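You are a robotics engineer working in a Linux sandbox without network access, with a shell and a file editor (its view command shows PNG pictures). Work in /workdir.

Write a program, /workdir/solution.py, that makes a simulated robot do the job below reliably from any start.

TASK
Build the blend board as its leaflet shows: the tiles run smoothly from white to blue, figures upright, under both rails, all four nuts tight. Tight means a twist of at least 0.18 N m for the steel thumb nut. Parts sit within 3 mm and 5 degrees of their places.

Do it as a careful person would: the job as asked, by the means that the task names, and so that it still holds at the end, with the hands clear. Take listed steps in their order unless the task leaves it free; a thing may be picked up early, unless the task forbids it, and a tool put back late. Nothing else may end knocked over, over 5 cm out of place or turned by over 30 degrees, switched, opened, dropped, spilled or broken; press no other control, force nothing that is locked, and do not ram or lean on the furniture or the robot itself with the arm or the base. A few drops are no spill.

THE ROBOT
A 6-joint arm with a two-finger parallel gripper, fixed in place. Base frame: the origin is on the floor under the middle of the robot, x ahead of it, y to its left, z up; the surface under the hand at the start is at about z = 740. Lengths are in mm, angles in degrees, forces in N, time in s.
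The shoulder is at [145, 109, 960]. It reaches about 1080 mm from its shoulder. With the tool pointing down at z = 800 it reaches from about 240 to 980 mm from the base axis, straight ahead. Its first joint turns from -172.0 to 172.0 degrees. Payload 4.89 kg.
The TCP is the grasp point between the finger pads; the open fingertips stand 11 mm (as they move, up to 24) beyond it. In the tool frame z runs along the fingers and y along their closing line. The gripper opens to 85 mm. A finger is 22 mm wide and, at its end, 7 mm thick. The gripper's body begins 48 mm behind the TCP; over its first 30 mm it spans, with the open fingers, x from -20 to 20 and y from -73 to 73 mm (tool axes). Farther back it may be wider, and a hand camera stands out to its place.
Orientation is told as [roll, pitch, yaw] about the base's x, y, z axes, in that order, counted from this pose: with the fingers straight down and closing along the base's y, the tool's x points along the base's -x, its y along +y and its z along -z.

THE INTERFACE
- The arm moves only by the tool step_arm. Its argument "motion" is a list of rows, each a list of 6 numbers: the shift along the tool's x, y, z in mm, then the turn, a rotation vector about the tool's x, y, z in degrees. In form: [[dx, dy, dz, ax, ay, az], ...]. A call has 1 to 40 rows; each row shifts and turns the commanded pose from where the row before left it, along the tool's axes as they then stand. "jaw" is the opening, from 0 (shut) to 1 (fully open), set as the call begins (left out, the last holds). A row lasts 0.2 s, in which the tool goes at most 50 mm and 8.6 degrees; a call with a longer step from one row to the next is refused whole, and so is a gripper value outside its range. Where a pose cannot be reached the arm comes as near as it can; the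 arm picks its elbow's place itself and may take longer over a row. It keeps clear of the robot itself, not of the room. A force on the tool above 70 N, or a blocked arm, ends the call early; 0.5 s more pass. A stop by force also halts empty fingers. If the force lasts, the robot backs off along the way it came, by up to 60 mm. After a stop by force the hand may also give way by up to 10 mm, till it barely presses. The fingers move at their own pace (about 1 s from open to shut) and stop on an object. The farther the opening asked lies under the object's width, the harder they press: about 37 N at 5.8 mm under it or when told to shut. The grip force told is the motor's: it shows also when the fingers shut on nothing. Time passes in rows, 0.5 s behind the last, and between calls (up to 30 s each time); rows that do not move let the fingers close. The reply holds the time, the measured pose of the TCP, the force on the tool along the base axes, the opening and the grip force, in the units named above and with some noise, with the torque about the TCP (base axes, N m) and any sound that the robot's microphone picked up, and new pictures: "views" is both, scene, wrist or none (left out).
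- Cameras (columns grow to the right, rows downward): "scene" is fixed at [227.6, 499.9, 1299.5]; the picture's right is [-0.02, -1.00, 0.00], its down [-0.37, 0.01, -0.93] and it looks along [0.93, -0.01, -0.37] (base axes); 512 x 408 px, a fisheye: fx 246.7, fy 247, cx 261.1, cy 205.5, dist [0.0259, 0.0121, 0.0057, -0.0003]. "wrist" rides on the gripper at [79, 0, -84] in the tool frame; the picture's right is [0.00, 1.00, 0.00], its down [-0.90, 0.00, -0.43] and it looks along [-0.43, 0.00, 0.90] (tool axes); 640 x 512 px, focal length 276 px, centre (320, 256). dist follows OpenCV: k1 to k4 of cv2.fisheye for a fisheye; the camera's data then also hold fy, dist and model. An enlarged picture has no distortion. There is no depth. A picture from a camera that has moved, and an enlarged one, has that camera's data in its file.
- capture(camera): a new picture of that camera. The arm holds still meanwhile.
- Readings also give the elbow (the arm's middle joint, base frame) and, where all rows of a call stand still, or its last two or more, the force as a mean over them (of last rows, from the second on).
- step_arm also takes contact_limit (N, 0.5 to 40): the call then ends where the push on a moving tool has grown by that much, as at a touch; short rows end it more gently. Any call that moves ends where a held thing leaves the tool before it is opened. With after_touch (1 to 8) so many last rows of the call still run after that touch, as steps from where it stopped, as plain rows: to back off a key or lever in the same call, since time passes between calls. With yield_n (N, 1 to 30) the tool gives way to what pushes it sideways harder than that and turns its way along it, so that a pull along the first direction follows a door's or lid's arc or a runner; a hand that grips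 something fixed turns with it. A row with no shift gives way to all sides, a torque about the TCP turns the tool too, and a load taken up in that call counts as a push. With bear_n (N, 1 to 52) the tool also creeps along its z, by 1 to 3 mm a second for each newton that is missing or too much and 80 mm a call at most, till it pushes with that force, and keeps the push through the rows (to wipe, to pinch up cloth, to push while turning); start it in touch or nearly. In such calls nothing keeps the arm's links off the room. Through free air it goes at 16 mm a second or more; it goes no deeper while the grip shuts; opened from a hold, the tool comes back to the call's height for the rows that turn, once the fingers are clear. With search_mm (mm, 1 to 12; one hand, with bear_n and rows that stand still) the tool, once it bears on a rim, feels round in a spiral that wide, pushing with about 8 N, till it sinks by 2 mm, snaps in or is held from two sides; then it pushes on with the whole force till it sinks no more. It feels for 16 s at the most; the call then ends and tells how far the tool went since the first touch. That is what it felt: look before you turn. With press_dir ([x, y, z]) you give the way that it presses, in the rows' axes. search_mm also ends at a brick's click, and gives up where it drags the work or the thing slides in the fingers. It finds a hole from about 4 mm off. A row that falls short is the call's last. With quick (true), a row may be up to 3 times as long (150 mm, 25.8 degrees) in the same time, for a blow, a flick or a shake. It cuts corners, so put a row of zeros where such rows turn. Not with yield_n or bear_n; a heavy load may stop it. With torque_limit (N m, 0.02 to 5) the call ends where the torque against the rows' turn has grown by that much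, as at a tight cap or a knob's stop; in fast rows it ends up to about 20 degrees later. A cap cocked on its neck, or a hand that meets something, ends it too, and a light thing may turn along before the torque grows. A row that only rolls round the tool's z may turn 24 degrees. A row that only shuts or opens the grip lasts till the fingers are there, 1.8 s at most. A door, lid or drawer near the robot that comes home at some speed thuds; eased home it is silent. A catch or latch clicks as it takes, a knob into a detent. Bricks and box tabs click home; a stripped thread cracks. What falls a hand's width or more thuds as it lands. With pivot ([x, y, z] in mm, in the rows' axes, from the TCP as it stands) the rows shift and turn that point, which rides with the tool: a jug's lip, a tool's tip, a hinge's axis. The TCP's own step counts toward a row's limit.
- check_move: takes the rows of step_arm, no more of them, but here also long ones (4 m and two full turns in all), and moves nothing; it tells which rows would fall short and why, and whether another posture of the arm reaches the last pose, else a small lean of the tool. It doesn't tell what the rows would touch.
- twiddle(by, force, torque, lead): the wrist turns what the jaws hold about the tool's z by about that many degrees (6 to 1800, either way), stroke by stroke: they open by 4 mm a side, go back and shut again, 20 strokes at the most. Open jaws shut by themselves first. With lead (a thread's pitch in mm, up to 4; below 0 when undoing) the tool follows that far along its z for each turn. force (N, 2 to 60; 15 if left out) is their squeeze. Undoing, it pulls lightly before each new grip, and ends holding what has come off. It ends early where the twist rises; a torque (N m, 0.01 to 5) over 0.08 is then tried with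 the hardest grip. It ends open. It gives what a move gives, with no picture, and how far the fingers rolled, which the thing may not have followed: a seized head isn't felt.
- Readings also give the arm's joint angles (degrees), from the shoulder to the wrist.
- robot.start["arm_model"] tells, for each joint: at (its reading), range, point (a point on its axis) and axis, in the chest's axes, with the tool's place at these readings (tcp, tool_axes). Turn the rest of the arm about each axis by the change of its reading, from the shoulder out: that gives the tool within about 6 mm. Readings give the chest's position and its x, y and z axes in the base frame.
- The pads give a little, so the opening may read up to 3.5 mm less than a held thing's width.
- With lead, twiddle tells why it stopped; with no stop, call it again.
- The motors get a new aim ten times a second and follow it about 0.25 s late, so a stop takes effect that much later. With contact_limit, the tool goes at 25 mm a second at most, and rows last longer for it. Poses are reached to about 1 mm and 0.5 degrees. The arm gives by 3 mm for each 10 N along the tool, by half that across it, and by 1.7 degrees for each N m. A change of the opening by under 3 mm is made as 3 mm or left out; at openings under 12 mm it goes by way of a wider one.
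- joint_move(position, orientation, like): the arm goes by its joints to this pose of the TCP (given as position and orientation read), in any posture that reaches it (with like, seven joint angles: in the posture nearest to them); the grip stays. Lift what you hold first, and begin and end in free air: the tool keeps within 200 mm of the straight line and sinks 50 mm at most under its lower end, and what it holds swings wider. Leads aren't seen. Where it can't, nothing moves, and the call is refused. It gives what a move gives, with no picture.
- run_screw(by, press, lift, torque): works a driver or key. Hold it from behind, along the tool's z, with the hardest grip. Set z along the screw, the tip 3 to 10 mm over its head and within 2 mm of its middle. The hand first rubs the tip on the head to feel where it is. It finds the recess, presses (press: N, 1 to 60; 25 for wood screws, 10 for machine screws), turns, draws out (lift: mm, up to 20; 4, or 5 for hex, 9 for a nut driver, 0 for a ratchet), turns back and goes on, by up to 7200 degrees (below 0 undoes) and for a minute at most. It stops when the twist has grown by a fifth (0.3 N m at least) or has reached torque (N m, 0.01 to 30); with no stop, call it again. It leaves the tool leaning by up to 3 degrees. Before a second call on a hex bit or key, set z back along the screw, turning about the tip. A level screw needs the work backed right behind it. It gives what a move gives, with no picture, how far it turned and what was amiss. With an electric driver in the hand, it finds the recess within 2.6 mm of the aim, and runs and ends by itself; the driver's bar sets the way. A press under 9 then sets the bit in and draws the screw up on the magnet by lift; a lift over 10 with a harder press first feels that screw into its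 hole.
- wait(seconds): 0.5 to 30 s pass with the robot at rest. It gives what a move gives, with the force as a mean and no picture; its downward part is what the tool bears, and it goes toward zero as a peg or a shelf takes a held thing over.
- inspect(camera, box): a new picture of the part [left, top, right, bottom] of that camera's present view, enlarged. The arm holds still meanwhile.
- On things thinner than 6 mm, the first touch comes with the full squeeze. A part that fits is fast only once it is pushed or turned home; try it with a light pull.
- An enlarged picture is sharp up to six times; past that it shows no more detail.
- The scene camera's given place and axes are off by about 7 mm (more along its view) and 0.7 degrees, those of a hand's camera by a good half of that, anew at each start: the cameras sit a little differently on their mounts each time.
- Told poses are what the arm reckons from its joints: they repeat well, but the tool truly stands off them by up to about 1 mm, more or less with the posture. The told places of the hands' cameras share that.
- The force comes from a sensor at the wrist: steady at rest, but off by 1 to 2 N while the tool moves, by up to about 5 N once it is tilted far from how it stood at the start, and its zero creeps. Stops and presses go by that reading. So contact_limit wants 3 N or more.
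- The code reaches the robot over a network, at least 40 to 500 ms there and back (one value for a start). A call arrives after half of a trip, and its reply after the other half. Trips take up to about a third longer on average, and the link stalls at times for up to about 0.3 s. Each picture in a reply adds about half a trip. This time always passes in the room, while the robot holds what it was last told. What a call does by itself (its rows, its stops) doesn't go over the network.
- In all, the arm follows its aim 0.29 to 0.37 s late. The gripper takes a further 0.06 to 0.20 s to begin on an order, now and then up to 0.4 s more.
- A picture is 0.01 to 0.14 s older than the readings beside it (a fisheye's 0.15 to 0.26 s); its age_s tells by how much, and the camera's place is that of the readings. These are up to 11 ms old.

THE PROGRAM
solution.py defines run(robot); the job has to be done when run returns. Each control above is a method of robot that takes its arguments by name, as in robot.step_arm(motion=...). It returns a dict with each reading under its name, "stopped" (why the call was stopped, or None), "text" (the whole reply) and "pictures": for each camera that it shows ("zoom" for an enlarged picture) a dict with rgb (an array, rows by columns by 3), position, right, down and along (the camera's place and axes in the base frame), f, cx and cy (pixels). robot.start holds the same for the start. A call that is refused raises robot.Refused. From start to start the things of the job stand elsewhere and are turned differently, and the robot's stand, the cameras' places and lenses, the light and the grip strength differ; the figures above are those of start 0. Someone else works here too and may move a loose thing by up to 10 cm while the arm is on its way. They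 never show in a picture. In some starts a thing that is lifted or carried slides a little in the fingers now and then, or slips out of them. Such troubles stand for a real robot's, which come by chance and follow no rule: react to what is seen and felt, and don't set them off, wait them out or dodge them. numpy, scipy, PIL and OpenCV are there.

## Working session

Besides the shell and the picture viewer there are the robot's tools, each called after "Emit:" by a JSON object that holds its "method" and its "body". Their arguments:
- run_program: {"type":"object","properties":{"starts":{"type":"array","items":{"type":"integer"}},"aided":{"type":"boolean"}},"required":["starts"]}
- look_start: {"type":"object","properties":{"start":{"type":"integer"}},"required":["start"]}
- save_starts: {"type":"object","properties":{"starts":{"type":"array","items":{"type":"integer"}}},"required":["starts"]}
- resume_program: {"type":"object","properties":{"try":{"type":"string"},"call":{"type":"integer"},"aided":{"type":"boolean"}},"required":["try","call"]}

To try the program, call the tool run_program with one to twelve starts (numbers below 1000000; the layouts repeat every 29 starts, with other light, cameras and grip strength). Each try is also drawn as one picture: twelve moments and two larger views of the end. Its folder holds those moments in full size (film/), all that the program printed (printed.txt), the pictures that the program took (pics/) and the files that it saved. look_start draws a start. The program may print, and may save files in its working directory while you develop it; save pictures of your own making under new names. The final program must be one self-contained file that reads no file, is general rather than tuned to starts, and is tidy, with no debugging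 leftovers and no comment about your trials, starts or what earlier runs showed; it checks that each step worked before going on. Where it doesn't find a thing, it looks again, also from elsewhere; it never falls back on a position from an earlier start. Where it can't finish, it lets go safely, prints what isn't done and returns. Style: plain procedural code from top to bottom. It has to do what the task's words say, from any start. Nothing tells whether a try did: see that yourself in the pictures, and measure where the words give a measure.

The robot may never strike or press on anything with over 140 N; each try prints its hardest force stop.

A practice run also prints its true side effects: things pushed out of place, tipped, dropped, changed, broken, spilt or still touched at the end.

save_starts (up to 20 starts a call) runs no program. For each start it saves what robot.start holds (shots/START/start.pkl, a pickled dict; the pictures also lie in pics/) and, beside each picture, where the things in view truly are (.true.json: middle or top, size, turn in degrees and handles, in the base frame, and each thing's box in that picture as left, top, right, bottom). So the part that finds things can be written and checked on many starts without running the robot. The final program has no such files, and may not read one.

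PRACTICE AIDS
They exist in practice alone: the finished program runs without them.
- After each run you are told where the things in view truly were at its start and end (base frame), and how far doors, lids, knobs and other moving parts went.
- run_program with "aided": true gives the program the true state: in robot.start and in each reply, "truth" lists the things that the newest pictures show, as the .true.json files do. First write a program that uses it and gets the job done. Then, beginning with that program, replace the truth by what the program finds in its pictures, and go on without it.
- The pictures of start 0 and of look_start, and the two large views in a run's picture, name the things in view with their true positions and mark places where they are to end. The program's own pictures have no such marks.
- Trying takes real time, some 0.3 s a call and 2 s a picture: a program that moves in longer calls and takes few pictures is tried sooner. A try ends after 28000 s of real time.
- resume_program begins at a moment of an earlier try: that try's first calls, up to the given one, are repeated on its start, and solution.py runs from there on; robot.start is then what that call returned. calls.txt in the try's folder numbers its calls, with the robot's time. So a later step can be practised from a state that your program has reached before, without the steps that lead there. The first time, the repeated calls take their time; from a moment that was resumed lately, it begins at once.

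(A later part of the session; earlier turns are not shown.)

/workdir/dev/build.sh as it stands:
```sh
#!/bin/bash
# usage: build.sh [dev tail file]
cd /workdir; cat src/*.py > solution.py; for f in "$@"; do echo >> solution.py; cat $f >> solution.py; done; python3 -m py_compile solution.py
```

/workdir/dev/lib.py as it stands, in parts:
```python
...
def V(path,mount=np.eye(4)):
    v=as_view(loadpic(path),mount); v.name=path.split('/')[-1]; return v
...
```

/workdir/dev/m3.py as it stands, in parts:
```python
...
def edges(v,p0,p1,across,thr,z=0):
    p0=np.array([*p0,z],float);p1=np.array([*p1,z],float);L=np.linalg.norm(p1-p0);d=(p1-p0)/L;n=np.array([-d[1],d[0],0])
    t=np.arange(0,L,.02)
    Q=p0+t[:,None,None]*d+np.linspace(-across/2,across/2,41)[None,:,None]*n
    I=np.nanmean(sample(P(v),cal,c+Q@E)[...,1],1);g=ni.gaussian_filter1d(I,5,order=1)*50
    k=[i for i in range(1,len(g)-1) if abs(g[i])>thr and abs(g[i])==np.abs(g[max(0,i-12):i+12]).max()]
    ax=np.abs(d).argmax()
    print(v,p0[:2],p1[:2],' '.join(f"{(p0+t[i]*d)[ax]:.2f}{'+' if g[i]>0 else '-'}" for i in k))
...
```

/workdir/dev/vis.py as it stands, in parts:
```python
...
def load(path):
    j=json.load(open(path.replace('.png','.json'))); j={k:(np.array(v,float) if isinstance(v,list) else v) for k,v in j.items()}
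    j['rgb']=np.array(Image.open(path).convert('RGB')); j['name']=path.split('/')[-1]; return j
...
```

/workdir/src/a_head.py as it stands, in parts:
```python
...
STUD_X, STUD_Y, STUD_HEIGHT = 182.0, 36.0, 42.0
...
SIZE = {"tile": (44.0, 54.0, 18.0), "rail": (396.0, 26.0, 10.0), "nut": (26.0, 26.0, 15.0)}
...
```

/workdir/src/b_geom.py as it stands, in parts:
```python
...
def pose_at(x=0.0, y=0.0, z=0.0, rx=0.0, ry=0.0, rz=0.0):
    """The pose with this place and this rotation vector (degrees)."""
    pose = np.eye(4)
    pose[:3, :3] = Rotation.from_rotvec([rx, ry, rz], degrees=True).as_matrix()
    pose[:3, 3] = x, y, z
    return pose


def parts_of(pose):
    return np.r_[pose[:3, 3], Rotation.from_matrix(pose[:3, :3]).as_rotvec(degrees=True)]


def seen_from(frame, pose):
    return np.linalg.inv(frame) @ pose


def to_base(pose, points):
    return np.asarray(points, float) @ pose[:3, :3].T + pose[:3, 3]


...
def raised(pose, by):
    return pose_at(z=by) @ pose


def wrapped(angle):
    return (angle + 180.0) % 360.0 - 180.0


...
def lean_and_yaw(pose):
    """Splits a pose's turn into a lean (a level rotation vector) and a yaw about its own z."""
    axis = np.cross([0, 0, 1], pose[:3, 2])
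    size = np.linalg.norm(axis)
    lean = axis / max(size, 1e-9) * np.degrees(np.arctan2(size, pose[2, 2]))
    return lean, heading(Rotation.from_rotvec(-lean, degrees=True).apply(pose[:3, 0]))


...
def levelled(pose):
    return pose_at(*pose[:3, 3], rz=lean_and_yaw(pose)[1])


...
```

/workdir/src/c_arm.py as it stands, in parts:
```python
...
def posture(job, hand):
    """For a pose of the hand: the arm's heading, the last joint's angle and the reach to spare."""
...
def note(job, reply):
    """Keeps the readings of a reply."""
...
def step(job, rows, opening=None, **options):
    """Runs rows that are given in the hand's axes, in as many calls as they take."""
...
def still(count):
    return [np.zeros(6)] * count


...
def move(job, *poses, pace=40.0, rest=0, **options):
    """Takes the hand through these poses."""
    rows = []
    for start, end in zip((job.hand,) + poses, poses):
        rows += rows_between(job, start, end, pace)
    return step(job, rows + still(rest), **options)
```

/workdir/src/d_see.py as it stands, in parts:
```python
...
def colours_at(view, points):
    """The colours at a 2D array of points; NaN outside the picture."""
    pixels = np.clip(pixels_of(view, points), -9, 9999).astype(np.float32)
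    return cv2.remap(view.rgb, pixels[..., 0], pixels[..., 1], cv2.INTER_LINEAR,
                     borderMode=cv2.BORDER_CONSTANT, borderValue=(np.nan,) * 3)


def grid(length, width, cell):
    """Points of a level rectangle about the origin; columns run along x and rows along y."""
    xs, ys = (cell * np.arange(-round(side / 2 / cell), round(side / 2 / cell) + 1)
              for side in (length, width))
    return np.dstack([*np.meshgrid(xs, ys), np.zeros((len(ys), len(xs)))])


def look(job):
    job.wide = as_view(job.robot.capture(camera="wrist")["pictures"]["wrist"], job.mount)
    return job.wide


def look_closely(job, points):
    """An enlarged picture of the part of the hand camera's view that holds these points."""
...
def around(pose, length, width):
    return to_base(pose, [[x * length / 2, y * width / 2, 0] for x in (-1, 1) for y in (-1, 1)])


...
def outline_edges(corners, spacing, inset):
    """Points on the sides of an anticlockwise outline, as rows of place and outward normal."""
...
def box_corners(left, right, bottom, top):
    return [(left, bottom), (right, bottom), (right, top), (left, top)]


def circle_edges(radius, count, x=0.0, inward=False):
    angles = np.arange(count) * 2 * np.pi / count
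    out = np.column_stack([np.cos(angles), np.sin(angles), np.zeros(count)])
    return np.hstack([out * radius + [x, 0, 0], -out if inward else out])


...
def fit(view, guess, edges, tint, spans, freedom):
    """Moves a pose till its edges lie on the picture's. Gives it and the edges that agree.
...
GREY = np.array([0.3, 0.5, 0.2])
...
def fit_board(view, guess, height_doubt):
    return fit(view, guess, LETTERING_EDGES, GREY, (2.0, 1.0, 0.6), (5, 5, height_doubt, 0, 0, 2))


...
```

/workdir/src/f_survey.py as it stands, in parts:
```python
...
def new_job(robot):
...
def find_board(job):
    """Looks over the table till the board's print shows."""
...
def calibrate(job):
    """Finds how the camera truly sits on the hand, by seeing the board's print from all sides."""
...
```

View /tmp/a.png

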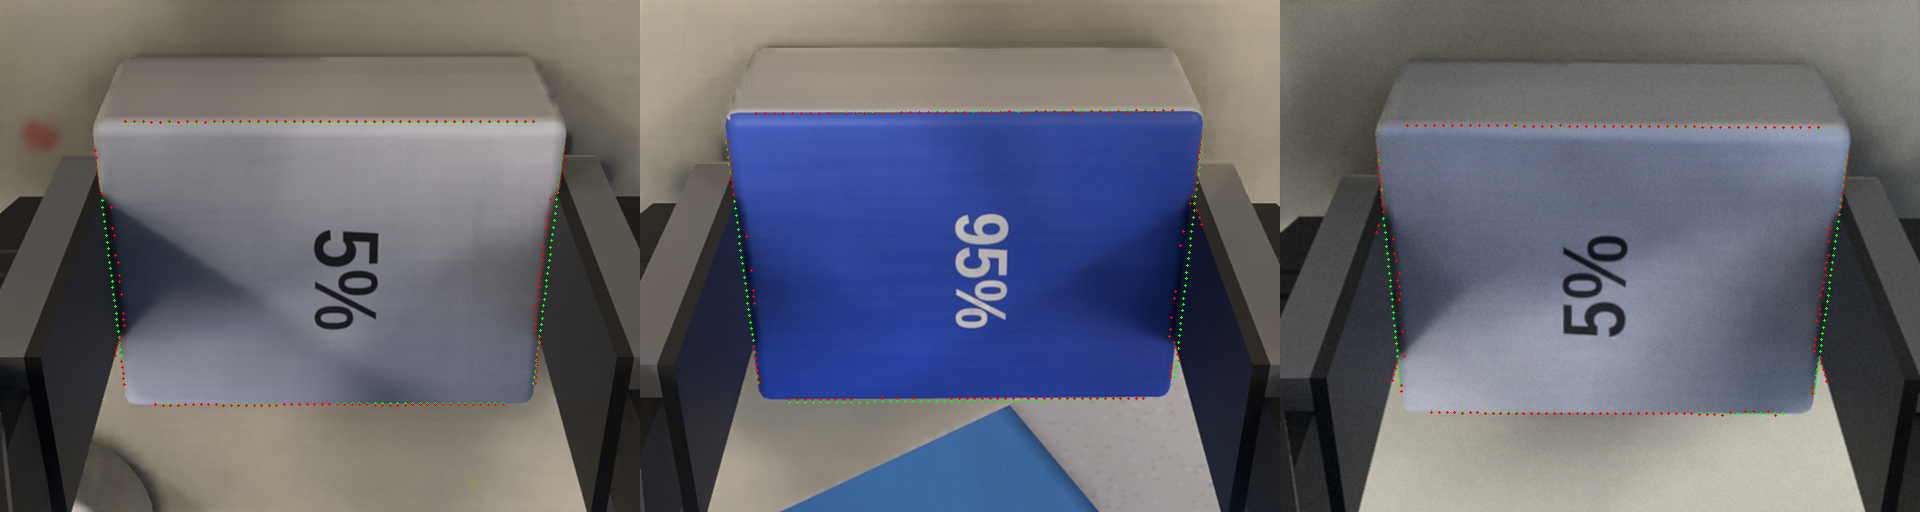

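```bash
cd /workdir; python3 - <<'EOF'
import numpy as np, cv2
from scipy import ndimage
F=np.load('/tmp/figs.npy').astype(np.float32)
# mean offsets of the print (seen square on), from the view-direction fits
off={0:(0.17,0.2),1:(0.1,0.0),2:(0.55,0.2),3:(0.05,0.15),4:(0.0,-0.27),5:(0.25,0.15),6:(-0.45,0.22)}
s='''
# The tiles' figures from white to blue, as 64 x 28 dots of 0.3 mm: 16 hex digits a row, top row first.
FIGURE_CELL = 0.3
FIGURE_DOTS = {
'''
for k,name in enumerate((5,20,35,50,65,80,95)):
    X,Y=np.meshgrid((np.arange(64)-31.5)*.3-off[k][0],-(np.arange(28)-13.5)*.3-off[k][1])
    I=ndimage.map_coordinates(F[k],[Y/.06+83,X/.06+200],order=1)>.5
    h=np.packbits(I).tobytes().hex()
    s+=f'    {name}: '+f'\n    {" "*(len(str(name))+2)}'.join(f'"{h[i:i+96]}"' for i in range(0,len(h),96))+',\n'
s=s[:-2]+'}\n'
open('src/a_head2.py','w').write(s)
EOF
cat > src/e_parts.py <<'EOF'


# ---------------------------------------------------------------- the loose parts

BLUE = np.array([-0.6, 0.0, 1.0])
WOOD = np.array([1.0, 0.0, -1.2])
STEEL = np.array([0.0, 0.3, 0.7])
TILE_EDGES = outline_edges(box_corners(-21.6, 21.6, -26.7, 26.7), 1.0, 3.0) - [0, 0, 0.4, 0, 0, 0]
RAIL_EDGES = outline_edges(box_corners(-198, 198, -13, 13), 2.0, 2.0)
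RAIL_HOLES = np.vstack([circle_edges(3.5, 30, x, inward=True) for x in (-STUD_X, STUD_X)])
NUT_HOLE = circle_edges(3.31, 48, inward=True)
NUT_RIM = circle_edges(12.0, 72)
FIGURES = {figure: np.unpackbits(np.frombuffer(bytes.fromhex(dots), np.uint8)).reshape(28, 64)[::-1]
           for figure, dots in FIGURE_DOTS.items()}
ON_TABLE = (5, 5, 0, 0, 0, 5)


def slopes_of(colours):
    """How steeply the colours' logarithms change along x and y, as complex numbers."""
    logs = np.log(colours + 20)
    along, across = (ndimage.gaussian_filter(logs, (0.9, 0.9, 0), order=order)
                     for order in ((0, 1, 0), (1, 0, 0)))
    return np.nan_to_num(along + 1j * across)


def agreement(field, edges, cell, turn=0.0, power=1):
    """For each place, how well a field of directions runs against the normals of these edges."""
    spin = np.exp(1j * np.radians(turn))
    places = (edges[:, 0] + 1j * edges[:, 1]) * spin / cell
    half = int(abs(places).max()) + 1
    kernel = np.zeros((2 * half + 1,) * 2, complex)
    index = (np.round(places.imag).astype(int) + half, np.round(places.real).astype(int) + half)
    np.add.at(kernel, index, (-(edges[:, 3] + 1j * edges[:, 4]) * spin) ** power / len(edges))
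    return sum(cv2.filter2D(part(field).astype(np.float32), -1, part(kernel).astype(np.float32),
                            borderType=cv2.BORDER_CONSTANT) for part in (np.real, np.imag))


def peaks_of(scores, least, apart):
    tops = np.argwhere((scores == ndimage.maximum_filter(scores, int(2 * apart))) & (scores > least))
    return sorted(map(tuple, tops), key=lambda top: -scores[top])


def tile_guesses(colours, cell):
    slope = slopes_of(colours) @ BLUE
    turns = np.arange(0, 180, 4)
    scores = np.array([agreement(slope / (abs(slope) + 0.01), TILE_EDGES, cell, turn) for turn in turns])
    return [(top, turns[scores[:, top[0], top[1]].argmax()], scores.max(0)[top])
            for top in peaks_of(scores.max(0), 0.42, 20 / cell)]


def nut_guesses(colours, cell):
    slopes = slopes_of(colours)
    slope = slopes @ STEEL
    hole = agreement(slope / (abs(slope) + 0.03), NUT_HOLE, cell)
    lines = (slopes ** 2).sum(2) / ((abs(slopes) ** 2).sum(2) + 0.02 ** 2)
    scores = np.minimum(hole, agreement(lines, NUT_RIM, cell, power=2))
    return [(top, 0.0, scores[top]) for top in peaks_of(scores, 0.38, 10 / cell)]


def rail_guesses(colours, cell):
    logs = np.log(ndimage.gaussian_filter(colours, (1, 1, 0)) + 10)
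    warmth = np.nan_to_num(logs[..., 0] - (logs[..., 1] + logs[..., 2]) / 2, nan=-1)
    size = int(45 / cell)
    warmer = cv2.morphologyEx(warmth, cv2.MORPH_TOPHAT, cv2.getStructuringElement(cv2.MORPH_ELLIPSE, (size, size)))
    usual = np.median(warmth[warmth > -1]) if (warmth > -1).any() else 0.0
    wood = ndimage.binary_opening((warmer > 0.12) & (warmth > usual + 0.12), iterations=int(6 / cell))
    labels, count = ndimage.label(wood)
    guesses = []
    for label in range(1, count + 1):
        (column, row), sides, turn = cv2.minAreaRect(np.argwhere(labels == label)[:, ::-1].astype(np.float32))
        if abs(max(sides) * cell - 400) < 30 and 18 < min(sides) * cell < 44:
            guesses.append(((round(row), round(column)), turn + 90 * (sides[1] > sides[0]), 1.0))
    return guesses


def guesses_in(view, kind, area, length, width, cell):
    """Rough poses of things that look like this kind of part, on a level area at their top's height."""
    points = grid(length, width, cell)
    finder = {"tile": tile_guesses, "nut": nut_guesses, "rail": rail_guesses}[kind]
    return [(area @ pose_at(*points[top], rz=turn), score)
            for top, turn, score in finder(colours_at(view, to_base(area, points)), cell)]


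def read_figure(view, pose):
    """Gives the likeness of the best figure, that figure, and the pose in which it stands upright."""
    readings = []
    for turn in (0, 180):
        upright = pose @ pose_at(rz=turn)
        red = colours_at(view, to_base(upright, grid(24, 13, FIGURE_CELL) + [0, 2, 0.7]))[..., 0]
        red = cv2.GaussianBlur(np.log(np.nan_to_num(red) + 10), (0, 0), 0.8)
        for figure, dots in FIGURES.items():
            ink = cv2.morphologyEx(red, cv2.MORPH_TOPHAT if figure > 50 else cv2.MORPH_BLACKHAT, np.ones((11, 11)))
            template = cv2.GaussianBlur(dots.astype(np.float32), (0, 0), 1.0)
            readings.append((cv2.matchTemplate(ink, template, cv2.TM_CCOEFF_NORMED).max(), figure, upright))
    return max(readings, key=lambda reading: reading[0])


def examine(view, kind, guess, freedom=ON_TABLE):
    """The part at a guessed pose with its exact pose, or None if the picture shows no such part there."""
    figure = None
    if kind == "tile":
        pose, agreeing = fit(view, guess, TILE_EDGES, BLUE, (3.0, 1.5, 0.8), freedom)
        likeness, figure, pose = read_figure(view, pose)
        good = likeness > 0.78 and len(agreeing) > 0.4 * len(TILE_EDGES)
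    elif kind == "nut":
        pose, agreeing = fit(view, guess, NUT_HOLE, STEEL, (2.0, 0.8, 0.4), freedom[:5] + (0,))
        good = len(agreeing) > 0.7 * len(NUT_HOLE)
    else:
        pose, _ = fit(view, guess, RAIL_EDGES, WOOD, (8.0, 3.0), freedom)
        pose, agreeing = fit(view, pose, RAIL_HOLES, GREY, (4.0, 2.0, 1.0), (5, 5, 2, 0, 0, 1))
        good = len(agreeing) > 0.7 * len(RAIL_HOLES)
    return SimpleNamespace(kind=kind, pose=pose, figure=figure) if good else None
EOF
cat > dev/t7.py <<'EOF'
exec(open('dev/lib.py').read())
import pickle
N={'canvas tile':'tile','clamp rail':'rail','steel thumb nut':'nut'}
for r in sys.argv[1:]:
    d=pickle.load(open(f'{r}/data.pkl','rb'))
    fs=sorted(glob.glob(f'{r}/pics/*.png'))[-len(d['log']):]
    T=[t for t in d['T'] if t['name'] in N];hit={i:[] for i in range(len(T))};false=[];zo=[];t0=time.time()
    for f,l in zip(fs,d['log']):
        v=V(f,d['mount'])
        if l[0]=='wide':
            for kind in SIZE:
                area=d['board']@pose_at(l[1],l[2],SIZE[kind][2]-22.4)
                for g,s in guesses_in(v,kind,area,*{'tile':(520,520,1.5),'nut':(520,520,1.0),'rail':(800,560,2)}[kind]):
                    m=[i for i,t in enumerate(T) if N[t['name']]==kind and np.hypot(*(g[:2,3]-t['centre'][:2]))<12]
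                    if kind=='rail':
                        p=examine(v,kind,g);s=-1 if p is None or not m else np.hypot(*(p.pose[:2,3]-T[m[0]]['centre'][:2]))
                    if m:hit[m[0]].append(round(float(s),2))
                    else:false.append(f'{kind}{s:.2f}')
        else:
            t=l[1];kind=N[t['name']];area=pose_at(*t['centre'][:2],t['foot_top_z'][1])
            G=guesses_in(v,kind,area,100,100,.8)
            p=G and examine(v,kind,G[0][0])
            if not p: zo.append(f'MISS {v.name} {kind}');continue
            zo.append(f"{G[0][1]:.2f}"+(f"/{p.figure}:{read_figure(v,p.pose)[0]:.2f}{'' if abs(wrapped(lean_and_yaw(p.pose)[1]-t['yaw']))<1.5 else 'YAW!'}" if kind=='tile' else ''))
    print(r[9:],*[f"{k}:{sorted(max(hit[i]+[-9]) for i in hit if N[T[i]['name']]==k)[:4]}" for k in SIZE],'F',false,round(time.time()-t0));print('    ',*sorted(zo,key=len))
EOF
python3 dev/t7.py runs/006*
```

```text
start0 tile:[0.91, 0.92, 0.93, 0.93] rail:[0.93, 1.05] nut:[0.79, 0.82, 0.84, 0.84] F ['tile0.68', 'tile0.59', 'tile0.56', 'tile0.55', 'tile0.52', 'tile0.50', 'tile0.50', 'tile0.47', 'tile0.45', 'tile0.44', 'tile0.43', 'tile0.42', 'tile0.42', 'tile0.58', 'tile0.57', 'tile0.54', 'tile0.54', 'tile0.53', 'tile0.52', 'tile0.51', 'tile0.51', 'tile0.50', 'tile0.50', 'tile0.49', 'tile0.46', 'tile0.46', 'tile0.46', 'tile0.46', 'tile0.46', 'tile0.45', 'tile0.45', 'tile0.45', 'tile0.45', 'tile0.45', 'tile0.44', 'tile0.44', 'tile0.43', 'tile0.43', 'tile0.43', 'tile0.43', 'nut0.43', 'nut0.40', 'tile0.54', 'tile0.54', 'tile0.52', 'tile0.52', 'tile0.50', 'tile0.49', 'tile0.47', 'tile0.46', 'tile0.46', 'tile0.45', 'tile0.44', 'nut0.45', 'tile0.51', 'tile0.51', 'tile0.49', 'tile0.44', 'nut0.59', 'tile0.67', 'tile0.63', 'tile0.58', 'tile0.57', 'tile0.56', 'tile0.56',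 'tile0.52', 'tile0.51', 'tile0.51', 'tile0.51', 'tile0.50', 'tile0.50', 'tile0.49', 'tile0.46', 'tile0.44', 'tile0.44', 'tile0.42', 'nut0.39', 'tile0.52', 'tile0.51', 'tile0.50', 'tile0.49', 'tile0.48', 'tile0.48', 'tile0.46', 'tile0.44', 'tile0.43', 'tile0.43', 'nut0.54', 'nut0.39', 'nut0.38'] 5
     0.80 0.89 0.81 0.80 0.92/5:0.98 0.93/20:0.98 0.95/65:0.98 0.96/80:0.97 0.95/50:0.98 0.96/95:0.96 0.94/35:0.94
start1 tile:[0.86, 0.89, 0.92, 0.92] rail:[1.21, 1.79] nut:[0.76, 0.8, 0.86, 0.91] F ['tile0.60', 'tile0.59', 'tile0.56', 'tile0.56', 'tile0.54', 'tile0.52', 'tile0.50', 'tile0.49', 'tile0.48', 'tile0.44', 'tile0.44', 'tile0.43', 'tile0.61', 'tile0.57', 'tile0.55', 'tile0.54', 'tile0.54', 'tile0.53', 'tile0.52', 'tile0.51', 'tile0.51', 'tile0.48', 'tile0.45', 'tile0.45', 'tile0.44', 'tile0.44', 'tile0.44', 'tile0.43', 'tile0.42', 'tile0.42', 'nut0.39', 'tile0.57', 'tile0.54', 'tile0.52', 'tile0.50', 'tile0.50', 'tile0.49', 'tile0.48', 'tile0.56', 'tile0.51', 'tile0.50', 'tile0.50', 'tile0.47', 'tile0.47', 'tile0.47', 'tile0.44', 'tile0.43', 'nut0.46', 'nut0.44', 'nut0.43', 'tile0.64', 'tile0.59', 'tile0.55', 'tile0.54', 'tile0.53', 'tile0.53', 'tile0.51', 'tile0.49', 'tile0.49', 'tile0.48', 'tile0.48', 'tile0.48', 'tile0.47', 'tile0.47', 'tile0.45', 'tile0.45', 'tile0.45', 'tile0.44', 'tile0.44', 'tile0.44', 'tile0.43', 'nut0.52', 'nut0.46', 'nut0.40', 'nut0.40', 'nut0.38', 'tile0.55', 'tile0.54', 'tile0.52', 'tile0.49', 'tile0.49', 'tile0.49', 'tile0.48', 'tile0.48', 'tile0.48', 'tile0.47', 'tile0.47', 'tile0.46', 'tile0.42', 'nut0.60', 'nut0.39'] 6
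     0.86 0.75 0.75 0.90 0.92/5:0.98 0.94/35:0.96 0.94/50:0.94 0.95/80:0.98 0.92/20:0.95 0.96/95:0.95 0.95/65:0.97
start14 tile:[0.91, 0.92, 0.92, 0.93] rail:[1.0, 1.59] nut:[0.78, 0.88, 0.91, 0.91] F ['tile0.62', 'tile0.58', 'tile0.56', 'tile0.56', 'tile0.55', 'tile0.54', 'tile0.54', 'tile0.51', 'tile0.49', 'tile0.45', 'tile0.45', 'tile0.44', 'tile0.44', 'tile0.57', 'tile0.56', 'tile0.56', 'tile0.54', 'tile0.54', 'tile0.52', 'tile0.51', 'tile0.50', 'tile0.50', 'tile0.50', 'tile0.49', 'tile0.49', 'tile0.48', 'tile0.48', 'tile0.47', 'tile0.47', 'tile0.47', 'tile0.46', 'tile0.45', 'tile0.45', 'tile0.44', 'tile0.43', 'nut0.40', 'tile0.56', 'tile0.53', 'tile0.52', 'tile0.52', 'tile0.51', 'tile0.51', 'tile0.49', 'tile0.49', 'nut0.47', 'tile0.53', 'tile0.51', 'tile0.49', 'tile0.47', 'tile0.46', 'tile0.42', 'nut0.45', 'nut0.42', 'tile0.61', 'tile0.60', 'tile0.59', 'tile0.58', 'tile0.54', 'tile0.54', 'tile0.53', 'tile0.51', 'tile0.50', 'tile0.50', 'tile0.49', 'tile0.48', 'tile0.48', 'tile0.44', 'tile0.43', 'tile0.43', 'tile0.43', 'tile0.43', 'tile0.43', 'tile0.43', 'tile0.42', 'tile0.42', 'tile0.42', 'tile0.42', 'nut0.53', 'nut0.44', 'nut0.42', 'nut0.42', 'tile0.70', 'tile0.64', 'tile0.58', 'tile0.52', 'tile0.52', 'tile0.51', 'tile0.51', 'tile0.51', 'tile0.48', 'tile0.47', 'tile0.47', 'tile0.44', 'tile0.43', 'tile0.43', 'tile0.42', 'nut0.57', 'nut0.46', 'nut0.43'] 5
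     0.81 0.92 0.93 0.92 0.93/5:0.96 0.94/50:0.98 0.96/80:0.98 0.96/95:0.95 0.92/20:0.97 0.94/35:0.98 0.95/65:0.97
```

```bash
cd /workdir; cat > dev/r_exp.py <<'EOF'
def tip(w): return np.sqrt(57**2-(w/2-5)**2)-33.1
def P(*a): print(*[np.round(x,2) if isinstance(x,(np.ndarray,float)) else x for x in a])
def pick(job,kind,t):
    L,W,H=SIZE[kind];p=pose_at(*t['centre'][:2],job.board[2,3]-22.5+H,rz=t['yaw'])
    z=-H+{'tile':6.5,'rail':2,'nut':4.5}[kind]+tip(W)
    g=min([pose_at(z=z,rz=a) for a in (0,180)],key=lambda g:abs(posture(job,p@g)[1]))
    move(job,raised(job.hand,60),raised(p@g,110),opening=85)
    if kind=='rail':
        move(job,raised(p@g@pose_at(x=-50),170),rest=3);part=examine(look(job),kind,p)
    else:
        move(job,raised(p@g,40),rest=3);part=examine(look_closely(job,around(p,L+25,W+25)),kind,p)
    p=part.pose;h=p@g
    move(job,raised(h,22),opening=W+10,rest=2);move(job,h,pace=5,contact_limit=6);step(job,still(5),opening=W-8)
    grip=seen_from(job.hand,p);P('picked',kind,part.figure,job.width,parts_of(grip))
    move(job,raised(h,100),pace=25)
    return part,grip
def creep(job,h):
    for i in range(4):
        e=parts_of(seen_from(job.hand,h))
        if np.hypot(*e[:2])<.2 and abs(e[5])<.12: break
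        move(job,raised(h,3),h,rest=1)
def run(robot):
    job=new_job(robot)
    T=robot.start['truth']
    find_board(job); calibrate(job)
    def rel(goal,grip): return parts_of(seen_from(goal,job.hand@grip))
    for kind,name,place,above,offs in (('tile','canvas tile',(0,0,17.5),8,((0,0),(.7,0),(-.7,0),(1.2,0),(-1.2,0),(2,0),(0,.8),(0,-.8),(0,1.5))),
            ('rail','clamp rail',(0,36,27.5),27,((0,0),(.7,0),(-.7,0),(1.4,0),(-1.4,0),(0,.8),(0,-.8),(0,1.5),(0,-1.5),(2.2,0))),
            ('nut','steel thumb nut',(182,36,56.5),3,((0,0),(.7,0),(-.7,0),(1.4,0),(-1.4,0),(0,.8),(0,-.8),(2.2,0)))):
        t=[t for t in T if t['name']==name][0]
        part,grip=pick(job,kind,t);W=SIZE[kind][1]
        local=pose_at(*place)
        local=min([local@pose_at(rz=a) for a in ((0,) if kind=='tile' else (0,180) if kind=='rail' else range(0,360,10))],key=lambda l:abs(posture(job,job.board@l@np.linalg.inv(grip))[1]-(posture(job,job.hand)[1] if kind=='rail' else -20)))
        h=job.board@local@np.linalg.inv(grip)
        move(job,raised(h,60),raised(job.board@pose_at(y=-20-place[1])@local@np.linalg.inv(grip),above+12),rest=3,pace=25)
        b,a=fit_board(look(job),job.board,.5);P('board',parts_of(seen_from(job.board,b)),len(a));job.board=b
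        goal=b@pose_at(*place)
        for dx,dy in offs:
            h=levelled(b@pose_at(dx,dy)@local@np.linalg.inv(grip))
            move(job,raised(h,above+3),raised(h,above),rest=1);creep(job,raised(h,above));e=rel(goal,grip)
            r=move(job,raised(h,-8),pace=2,contact_limit=5)
            P(kind,(dx,dy),e[[0,1,5]],'->',rel(goal,grip)[:3],job.force)
            move(job,raised(h,above))
        h=levelled(b@pose_at(2,1.5)@local@np.linalg.inv(grip))
        move(job,raised(h,above+3),raised(h,above-2),rest=1)
        r=step(job,still(3),bear_n=8,search_mm=4);P('search',rel(goal,grip),job.force,r['stopped'],r['text'][:400])
        if kind!='nut':
            step(job,still(3),opening=W+8);move(job,raised(job.hand,50),rest=3)
            b,a=fit_board(look(job),job.board,.5);P('board',parts_of(seen_from(job.board,b)),len(a));job.board=b
    look_closely(job,around(job.hand@grip,50,50))
    for i in range(6):
        r=note(job,robot.twiddle(by=1800 if i else 360,lead=1,torque=.3,force=15));P(rel(goal,grip)[:3],r['text'].replace('\n','; '));print({k:v for k,v in r.items() if k not in('text','truth')} if i==0 else '')
        look_closely(job,around(job.hand@grip,50,50))
        if r['stopped']:break
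    move(job,raised(job.hand,80))
EOF
dev/build.sh dev/r_exp.py
```

```text
(no output)
```

Emit:
{"method": "run_program", "body": {"starts": [2], "aided": true}}

```text
start 2: the program ran to its end; ended at 656 s after 250 calls; force stops 0; side effects: none; picture: runs/008_start2/film.png
truly, at the start (base frame, mm): blend board middle [756.0, -141.0, 772.0], turned -91.0 degrees; canvas tile middle [781.0, -397.0, 749.0], turned -180.0 degrees; canvas tile middle [797.0, 145.0, 749.0], turned 7.0 degrees; canvas tile middle [505.0, -231.0, 749.0], turned -32.0 degrees; canvas tile middle [727.0, 157.0, 749.0], turned -15.0 degrees; canvas tile middle [614.0, -407.0, 749.0], turned 92.0 degrees; canvas tile middle [840.0, 232.0, 749.0], turned -132.0 degrees; canvas tile middle [598.0, 136.0, 749.0], turned -22.0 degrees; clamp rail middle [855.0, -192.0, 745.0], turned -90.0 degrees; clamp rail middle [651.0, -126.0, 745.0], turned -91.0 degrees; steel thumb nut middle [603.0, 251.0, 747.0], turned 143.0 degrees; steel thumb nut middle [595.0, -12.0, 747.0], turned -151.0 degrees; steel thumb nut middle [777.0, -469.0, 747.0], turned -59.0 degrees; steel thumb nut middle [479.0, -304.0, 747.0], turned -36.0 degrees
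truly, at the end (base frame, mm): blend board middle [755.0, -142.0, 772.0], turned -91.0 degrees; canvas tile middle [762.0, -142.0, 771.0], turned -92.0 degrees; canvas tile middle [797.0, 145.0, 749.0], turned 7.0 degrees; canvas tile middle [505.0, -231.0, 749.0], turned -32.0 degrees; canvas tile middle [727.0, 157.0, 749.0], turned -15.0 degrees; canvas tile middle [614.0, -407.0, 749.0], turned 92.0 degrees; canvas tile middle [598.0, 136.0, 749.0], turned -22.0 degrees; clamp rail middle [797.0, -142.0, 785.0], turned -91.0 degrees; clamp rail middle [651.0, -126.0, 745.0], turned -91.0 degrees; steel thumb nut middle [793.0, -325.0, 798.0], turned -21.0 degrees; steel thumb nut middle [595.0, -12.0, 747.0], turned -151.0 degrees; steel thumb nut middle [777.0, -469.0, 747.0], turned -59.0 degrees; steel thumb nut middle [479.0, -304.0, 747.0], turned -36.0 degrees; small retarder jar middle [807.0, -536.0, 771.0], turned -90.0 degrees; small mist bottle middle [883.0, -536.0, 777.0], turned -90.0 degrees; white pot lid middle [731.0, -536.0, 746.0], turned -90.0 degrees
-0.1, -0.2, 960.1]; chest axes: [[1.0, 0.0, 0.0], [0.0, 1.0, 0.0], [0.0, 0.0, 1.0]]; fingers rolled: 360.0; strokes: 4
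{'stopped': None, 't': 430.2, 'position': [794.0, -325.2, 826.8], 'orientation': [-0.3, 0.2, -11.7], 'force': [0.1, -0.8, 0.4], 'mean force': [0.04, -0.96, 0.53], 'wrist_torque': [0.11, 0.03, 0.0], 'grip_width': 38.7, 'grip_force': 0.0, 'joint angles': [-33.4, 51.4, 0.0, 62.0, 113.4, 90.4, -21.7], 'elbow': [341.0, -176.9, 1225.2], 'chest position': [-0.1, -0.2, 960.1], 'chest axes': [[1.0, 0.0, 0.0], [0.0, 1.0, 0.0], [0.0, 0.0, 1.0]], 'fingers rolled': 360.0, 'strokes': 4, 'pictures': {}}
[-0.36 -2.53 -8.05] t: 495.7; position: [793.5, -325.2, 824.7]; orientation: [-0.2, 0.2, 178.0]; force: [-0.3, -1.1, 0.2]; mean force: [-0.34, -0.9, 0.03]; wrist_torque: [0.14, -0.03, 0.01]; grip_width: 38.7; grip_force: 0.1; joint angles: [-33.6, 51.4, 0.0, 62.4, 113.8, 89.7, 148.4]; elbow: [341.0, -177.9, 1224.8]; chest position: [-0.1, -0.2, 960.1]; chest axes: [[1.0, 0.0, 0.0], [0.0, 1.0, 0.0], [0.0, 0.0, 1.0]]; fingers rolled: 1070.0; strokes: 7

[ -0.31  -2.59 -10.55] t: 559.0; position: [793.3, -325.2, 822.2]; orientation: [0.0, 0.8, 178.0]; force: [-0.1, -1.2, 0.2]; mean force: [-0.26, -1.07, 0.15]; wrist_torque: [0.19, 0.01, 0.02]; grip_width: 39.7; grip_force: 0.2; joint angles: [-33.7, 51.2, 0.0, 63.3, 115.2, 89.6, 148.4]; elbow: [339.9, -177.9, 1226.1]; chest position: [-0.1, -0.2, 960.1]; chest axes: [[1.0, 0.0, 0.0], [0.0, 1.0, 0.0], [0.0, 0.0, 1.0]]; fingers rolled: 900.0; strokes: 6

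[ -1.63  -2.18 -10.84] t: 642.0; position: [793.3, -323.6, 821.9]; orientation: [1.0, -0.2, -95.8]; force: [-0.2, -1.1, 0.6]; mean force: [-0.06, -0.91, 0.47]; wrist_torque: [0.15, -0.04, 0.01]; grip_width: 38.4; grip_force: 0.0; joint angles: [-33.5, 51.0, 0.0, 63.9, 115.9, 89.7, 62.3]; elbow: [339.0, -176.9, 1227.0]; chest position: [-0.1, -0.2, 960.1]; chest axes: [[1.0, 0.0, 0.0], [0.0, 1.0, 0.0], [0.0, 0.0, 1.0]]; fingers rolled: 797.0; strokes: 8

[ -1.82  -2.06 -10.84] t: 654.5; position: [793.5, -323.4, 821.9]; orientation: [0.8, -0.2, -100.5]; force: [0.1, -0.2, 0.7]; mean force: [0.09, -0.58, 0.69]; wrist_torque: [0.02, 0.02, 0.01]; grip_width: 38.7; grip_force: 0.0; joint angles: [-33.5, 51.1, 0.0, 63.7, 115.6, 89.8, 67.0]; elbow: [339.9, -177.1, 1226.9]; chest position: [-0.1, -0.2, 960.1]; chest axes: [[1.0, 0.0, 0.0], [0.0, 1.0, 0.0], [0.0, 0.0, 1.0]]; fingers rolled: 0.0; strokes: 2; stopped: the twist at the wrist rose to the torque asked for
```

```bash
cd /workdir; cut -c1-520 runs/008_start2/printed.txt | grep -v -E '^(position|orientation|force|wrist_torque|grip_|joint|elbow|chest)' | head -60
```

```text
picked tile 5 54.1 [-8.0000e-01 -2.5000e-01 -8.4200e+00  1.6000e-01 -1.6000e-01 -1.7975e+02]
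board [ 0.47 -0.06  0.47  0.    0.   -0.03] 369
tile (0, 0) [ 0.3   0.75 -0.12] -> [ 0.22 -0.35  3.63] [-0.1 -0.3  0.5]
tile (0.7, 0) [ 0.29 -0.42 -0.22] -> [ 0.61 -0.42  3.73] [-0.1 -0.4  1.2]
tile (-0.7, 0) [-0.38 -0.94 -0.22] -> [-1.74  0.    2.03] [-0.4  0.3 -0.7]
tile (1.2, 0) [1.4  0.33 0.38] -> [1.63 0.65 3.63] [-0.2 -0.6  0.2]
tile (-1.2, 0) [-1.21 -0.17 -0.22] -> [-0.26 -0.08  3.43] [ 0.2 -0.4  1.1]
tile (2, 0) [ 1.59  0.39 -0.32] -> [1.8  0.59 3.93] [ 0.4 -0.5  0.8]
tile (0, 0.8) [-0.7   0.82 -0.32] -> [-0.5   0.84  3.23] [-0.6 -0.4  0.2]
tile (0, -0.8) [-0.08 -0.84  0.18] -> [ 0.02 -0.45  3.43] [ 0.  -0.4  1.3]
tile (0, 1.5) [ 0.19  1.14 -0.22] -> [0.19 1.34 3.63] [-0.6 -0.2  0.4]
search [ 0.77 -0.26 -1.77 -0.9  -0.31  1.68] [-5.6  7.4  7.7] None t: 162.4
mean force: [-1.12, -0.3, 7.72]
the tool went since the first touch: [-1.5, 1.4, -5.1]

board [-0.59 -0.28 -0.36  0.    0.    0.1 ] 454
picked rail None 25.9 [ 4.500e-01  1.000e-01 -1.542e+01  3.000e-01 -2.000e-01  1.000e-02]
board [ 0.26 -0.41 -0.27  0.    0.   -0.01] 254
rail (0, 0) [ 0.57  0.15 -0.25] -> [0.16 0.42 4.25] [-0.2 -0.5  1.1]
rail (0.7, 0) [ 0.94  0.01 -0.15] -> [0.57 0.33 4.16] [-0.6  0.2  1.5]
rail (-0.7, 0) [-0.46  0.08  0.15] -> [-0.24  0.16  3.95] [ 0.  -0.5  1.1]
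rail (1.4, 0) [0.98 0.6  0.25] -> [ 0.9   0.37 23.95] [-0.2  0.1  1.1]
rail (-1.4, 0) [-1.17 -0.48  0.25] -> [-1.26  0.07  4.25] [-0.2 -0.7  1.3]
rail (0, 0.8) [0.39 1.05 0.35] -> [-0.1   0.77 12.75] [ 0.2 -0.1  0.4]
rail (0, -0.8) [-0.12 -0.65  0.05] -> [ 0.52 -0.22  3.75] [-0.2 -0.2  1.1]
rail (0, 1.5) [-0.17  1.37  0.05] -> [-0.47  1.26 23.45] [-1.  -0.6 -0.4]
rail (0, -1.5) [-0.1  -1.8   0.15] -> [ 0.45 -0.97  4.26] [ 0.2 -0.8  1.4]
rail (2.2, 0) [2.56 0.4  0.05] -> [ 2.66  0.13 20.95] [-0.2  0.3 -0.2]
search [ 2.35  0.69  3.75  0.1  -0.1   0.15] [-1.  -0.2  2.4] stopped in row 3: it sank and bears again, or is held from two sides; the commanded pose is now the measured one t: 298.0
mean force: [-0.93, -0.06, 4.64]
the tool went since the first touch: [-1.0, -0.4, -8
board [ 1.23  0.73  0.37  0.    0.   -0.09] 305
picked nut None 25.9 [ 3.200e-01  1.100e-01 -1.290e+01 -3.100e-01  3.100e-01 -1.798e+02]
board [-0.3  -0.59  0.24  0.    0.    0.08] 313
nut (0, 0) [ 2.000e-02 -1.700e-01 -9.994e+01] -> [-0.45 -0.08 -8.05] [-0.1 -0.1  0.5]
nut (0.7, 0) [  0.56  -0.36 -99.94] -> [-0.08 -0.1  -7.94] [-1.   0.1  0.5]
nut (-0.7, 0) [  -0.75    0.41 -100.44] -> [-0.19  0.   -7.74] [-0.3 -1.6 -1.9]
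nut (1.4, 0) [  1.25  -0.1  -99.94] -> [1.31 0.13 0.56] [ 0.2 -1.1  0.3]
nut (-1.4, 0) [-1.590e+00  5.000e-02 -9.994e+01] -> [-0.49  0.17 -7.74] [-0.4 -2.2  1. ]
nut (0, 0.8) [ -0.11   0.95 -99.94] -> [-0.2   0.58 -0.04] [-0.2 -0.6 -0.2]
nut (0, -0.8) [-8.000e-02 -4.200e-01 -9.994e+01] -> [-0.49 -1.02 -7.84] [0.6 0.1 1.2]
nut (2.2, 0) [  1.34  -0.56 -99.84] -> [1.88 0.65 0.46] [-0.3 -0.5  0.4]
search [  0.56   1.85  -7.05  -0.42  -0.2  -99.84] [ 0.2 -0.4  1.1] stopped in row 3: it sank and bears again, or is held from two sides; the commanded pose is now the measured one t: 400.4
mean force: [0.12, -0.56, 7.31]
the tool went since the first touch: [0.5, 1.7, -7.4]
c
[-0.42 -1.48 -5.95] t: 430.2; position: [794.0, -325.2, 826.8]; orientation: [-0.3, 0.2, -11.7]; force: [0.1, -0.8, 0.4]; mean force: [0.04, -0.96, 0.53]; wrist_torque: [0.11, 0.03, 0.0]; grip_width: 38.7; grip_force: 0.0; joint angles: [-33.4, 51.4, 0.0, 62.0, 113.4, 90.4, -21.7]; elbow: [341.0, -176.9, 1225.2]; chest position: [-0.1, -0.2, 960.1]; chest axes: [[1.0, 0.0, 0.0], [0.0, 1.0, 0.0], [0.0, 0.0, 1.0]]; fingers rolled: 360.0; strokes: 4
{'stopped': None, 't': 430.2, 'position': [794.0, -325.2, 826.8], 'orientation': [-0.3, 0.2, -11.7], 'force': [0.1, -0.8, 0.4], 'mean force': [0.04, -0.96, 0.53], 'wrist_torque': [0.11, 0.03, 0.0], 'grip_width': 38.7, 'grip_force': 0.0, 'joint angles': [-33.4, 51.4, 0.0, 62.0, 113.4, 90.4, -21.7], 'elbow': [341.0, -176.9, 1225.2], 'chest position': [-0.1, -0.2, 960.1], 'chest axes': [[1.0, 0.0, 0.0], [0.0, 1.0, 0.0], [0.0, 0.0, 1.0]], 'fingers rolled': 360.0, 'strokes': 4, 'pictures': {}}
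[-0.36 -2.53 -8.05] t: 495.7; position: [793.5, -325.2, 824.7]; orientation: [-0.2, 0.2, 178.0]; force: [-0.3, -1.1, 0.2]; mean force: [-0.34, -0.9, 0.03]; wrist_torque: [0.14, -0.03, 0.01]; grip_width: 38.7; grip_force: 0.1; joint angles: [-33.6, 51.4, 0.0, 62.4, 113.8, 89.7, 148.4]; elbow: [341.0, -177.9, 1224.8]; chest position: [-0.1, -0.2, 960.1]; chest axes: [[1.0, 0.0, 0.0], [0.0, 1.0, 0.0], [0.0, 0.0, 1.0]]; fingers rolled: 1070.0; strokes: 7

[ -0.31  -2.59 -10.55] t: 559.0; position: [793.3, -325.2, 822.2]; orientation: [0.0, 0.8, 178.0]; force: [-0.1, -1.2, 0.2]; mean force: [-0.26, -1.07, 0.15]; wrist_torque: [0.19, 0.01, 0.02]; grip_width: 39.7; grip_force: 0.2; joint angles: [-33.7, 51.2, 0.0, 63.3, 115.2, 89.6, 148.4]; elbow: [339.9, -177.9, 1226.1]; chest position: [-0.1, -0.2, 960.1]; chest axes: [[1.0, 0.0, 0.0], [0.0, 1.0, 0.0], [0.0, 0.0, 1.0]]; fingers rolled: 900.0; strokes: 6

[ -1.63  -2.18 -10.84] t: 642.0; position: [793.3, -323.6, 821.9]; orientation: [1.0, -0.2, -95.8]; force: [-0.2, -1.1, 0.6]; mean force: [-0.06, -0.91, 0.47]; wrist_torque: [0.15, -0.04, 0.01]; grip_width: 38.4; grip_force: 0.0; joint angles: [-33.5, 51.0, 0.0, 63.9, 115.9, 89.7, 62.3]; elbow: [339.0, -176.9, 1227.0]; chest position: [-0.1, -0.2, 960.1]; chest axes: [[1.0, 0.0, 0.0], [0.0, 1.0, 0.0], [0.0, 0.0, 1.0]]; fingers rolled: 797.0; strokes: 8

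[ -1.82  -2.06 -10.84] t: 654.5; position: [793.5, -323.4, 821.9]; orientation: [0.8, -0.2, -100.5]; force: [0.1, -0.2, 0.7]; mean force: [0.09, -0.58, 0.69]; wrist_torque: [0.02, 0.02, 0.01]; grip_width: 38.7; grip_force: 0.0; joint angles: [-33.5, 51.1, 0.0, 63.7, 115.6, 89.8, 67.0]; elbow: [339.9, -177.1, 1226.9]; chest position: [-0.1, -0.2, 960.1]; chest axes: [[1.0, 0.0, 0.0], [0.0, 1.0, 0.0], [0.0, 0.0, 1.0]]; fingers rolled: 0.0; strokes: 2; stopped: the twist at the wrist rose to the torque asked for
```

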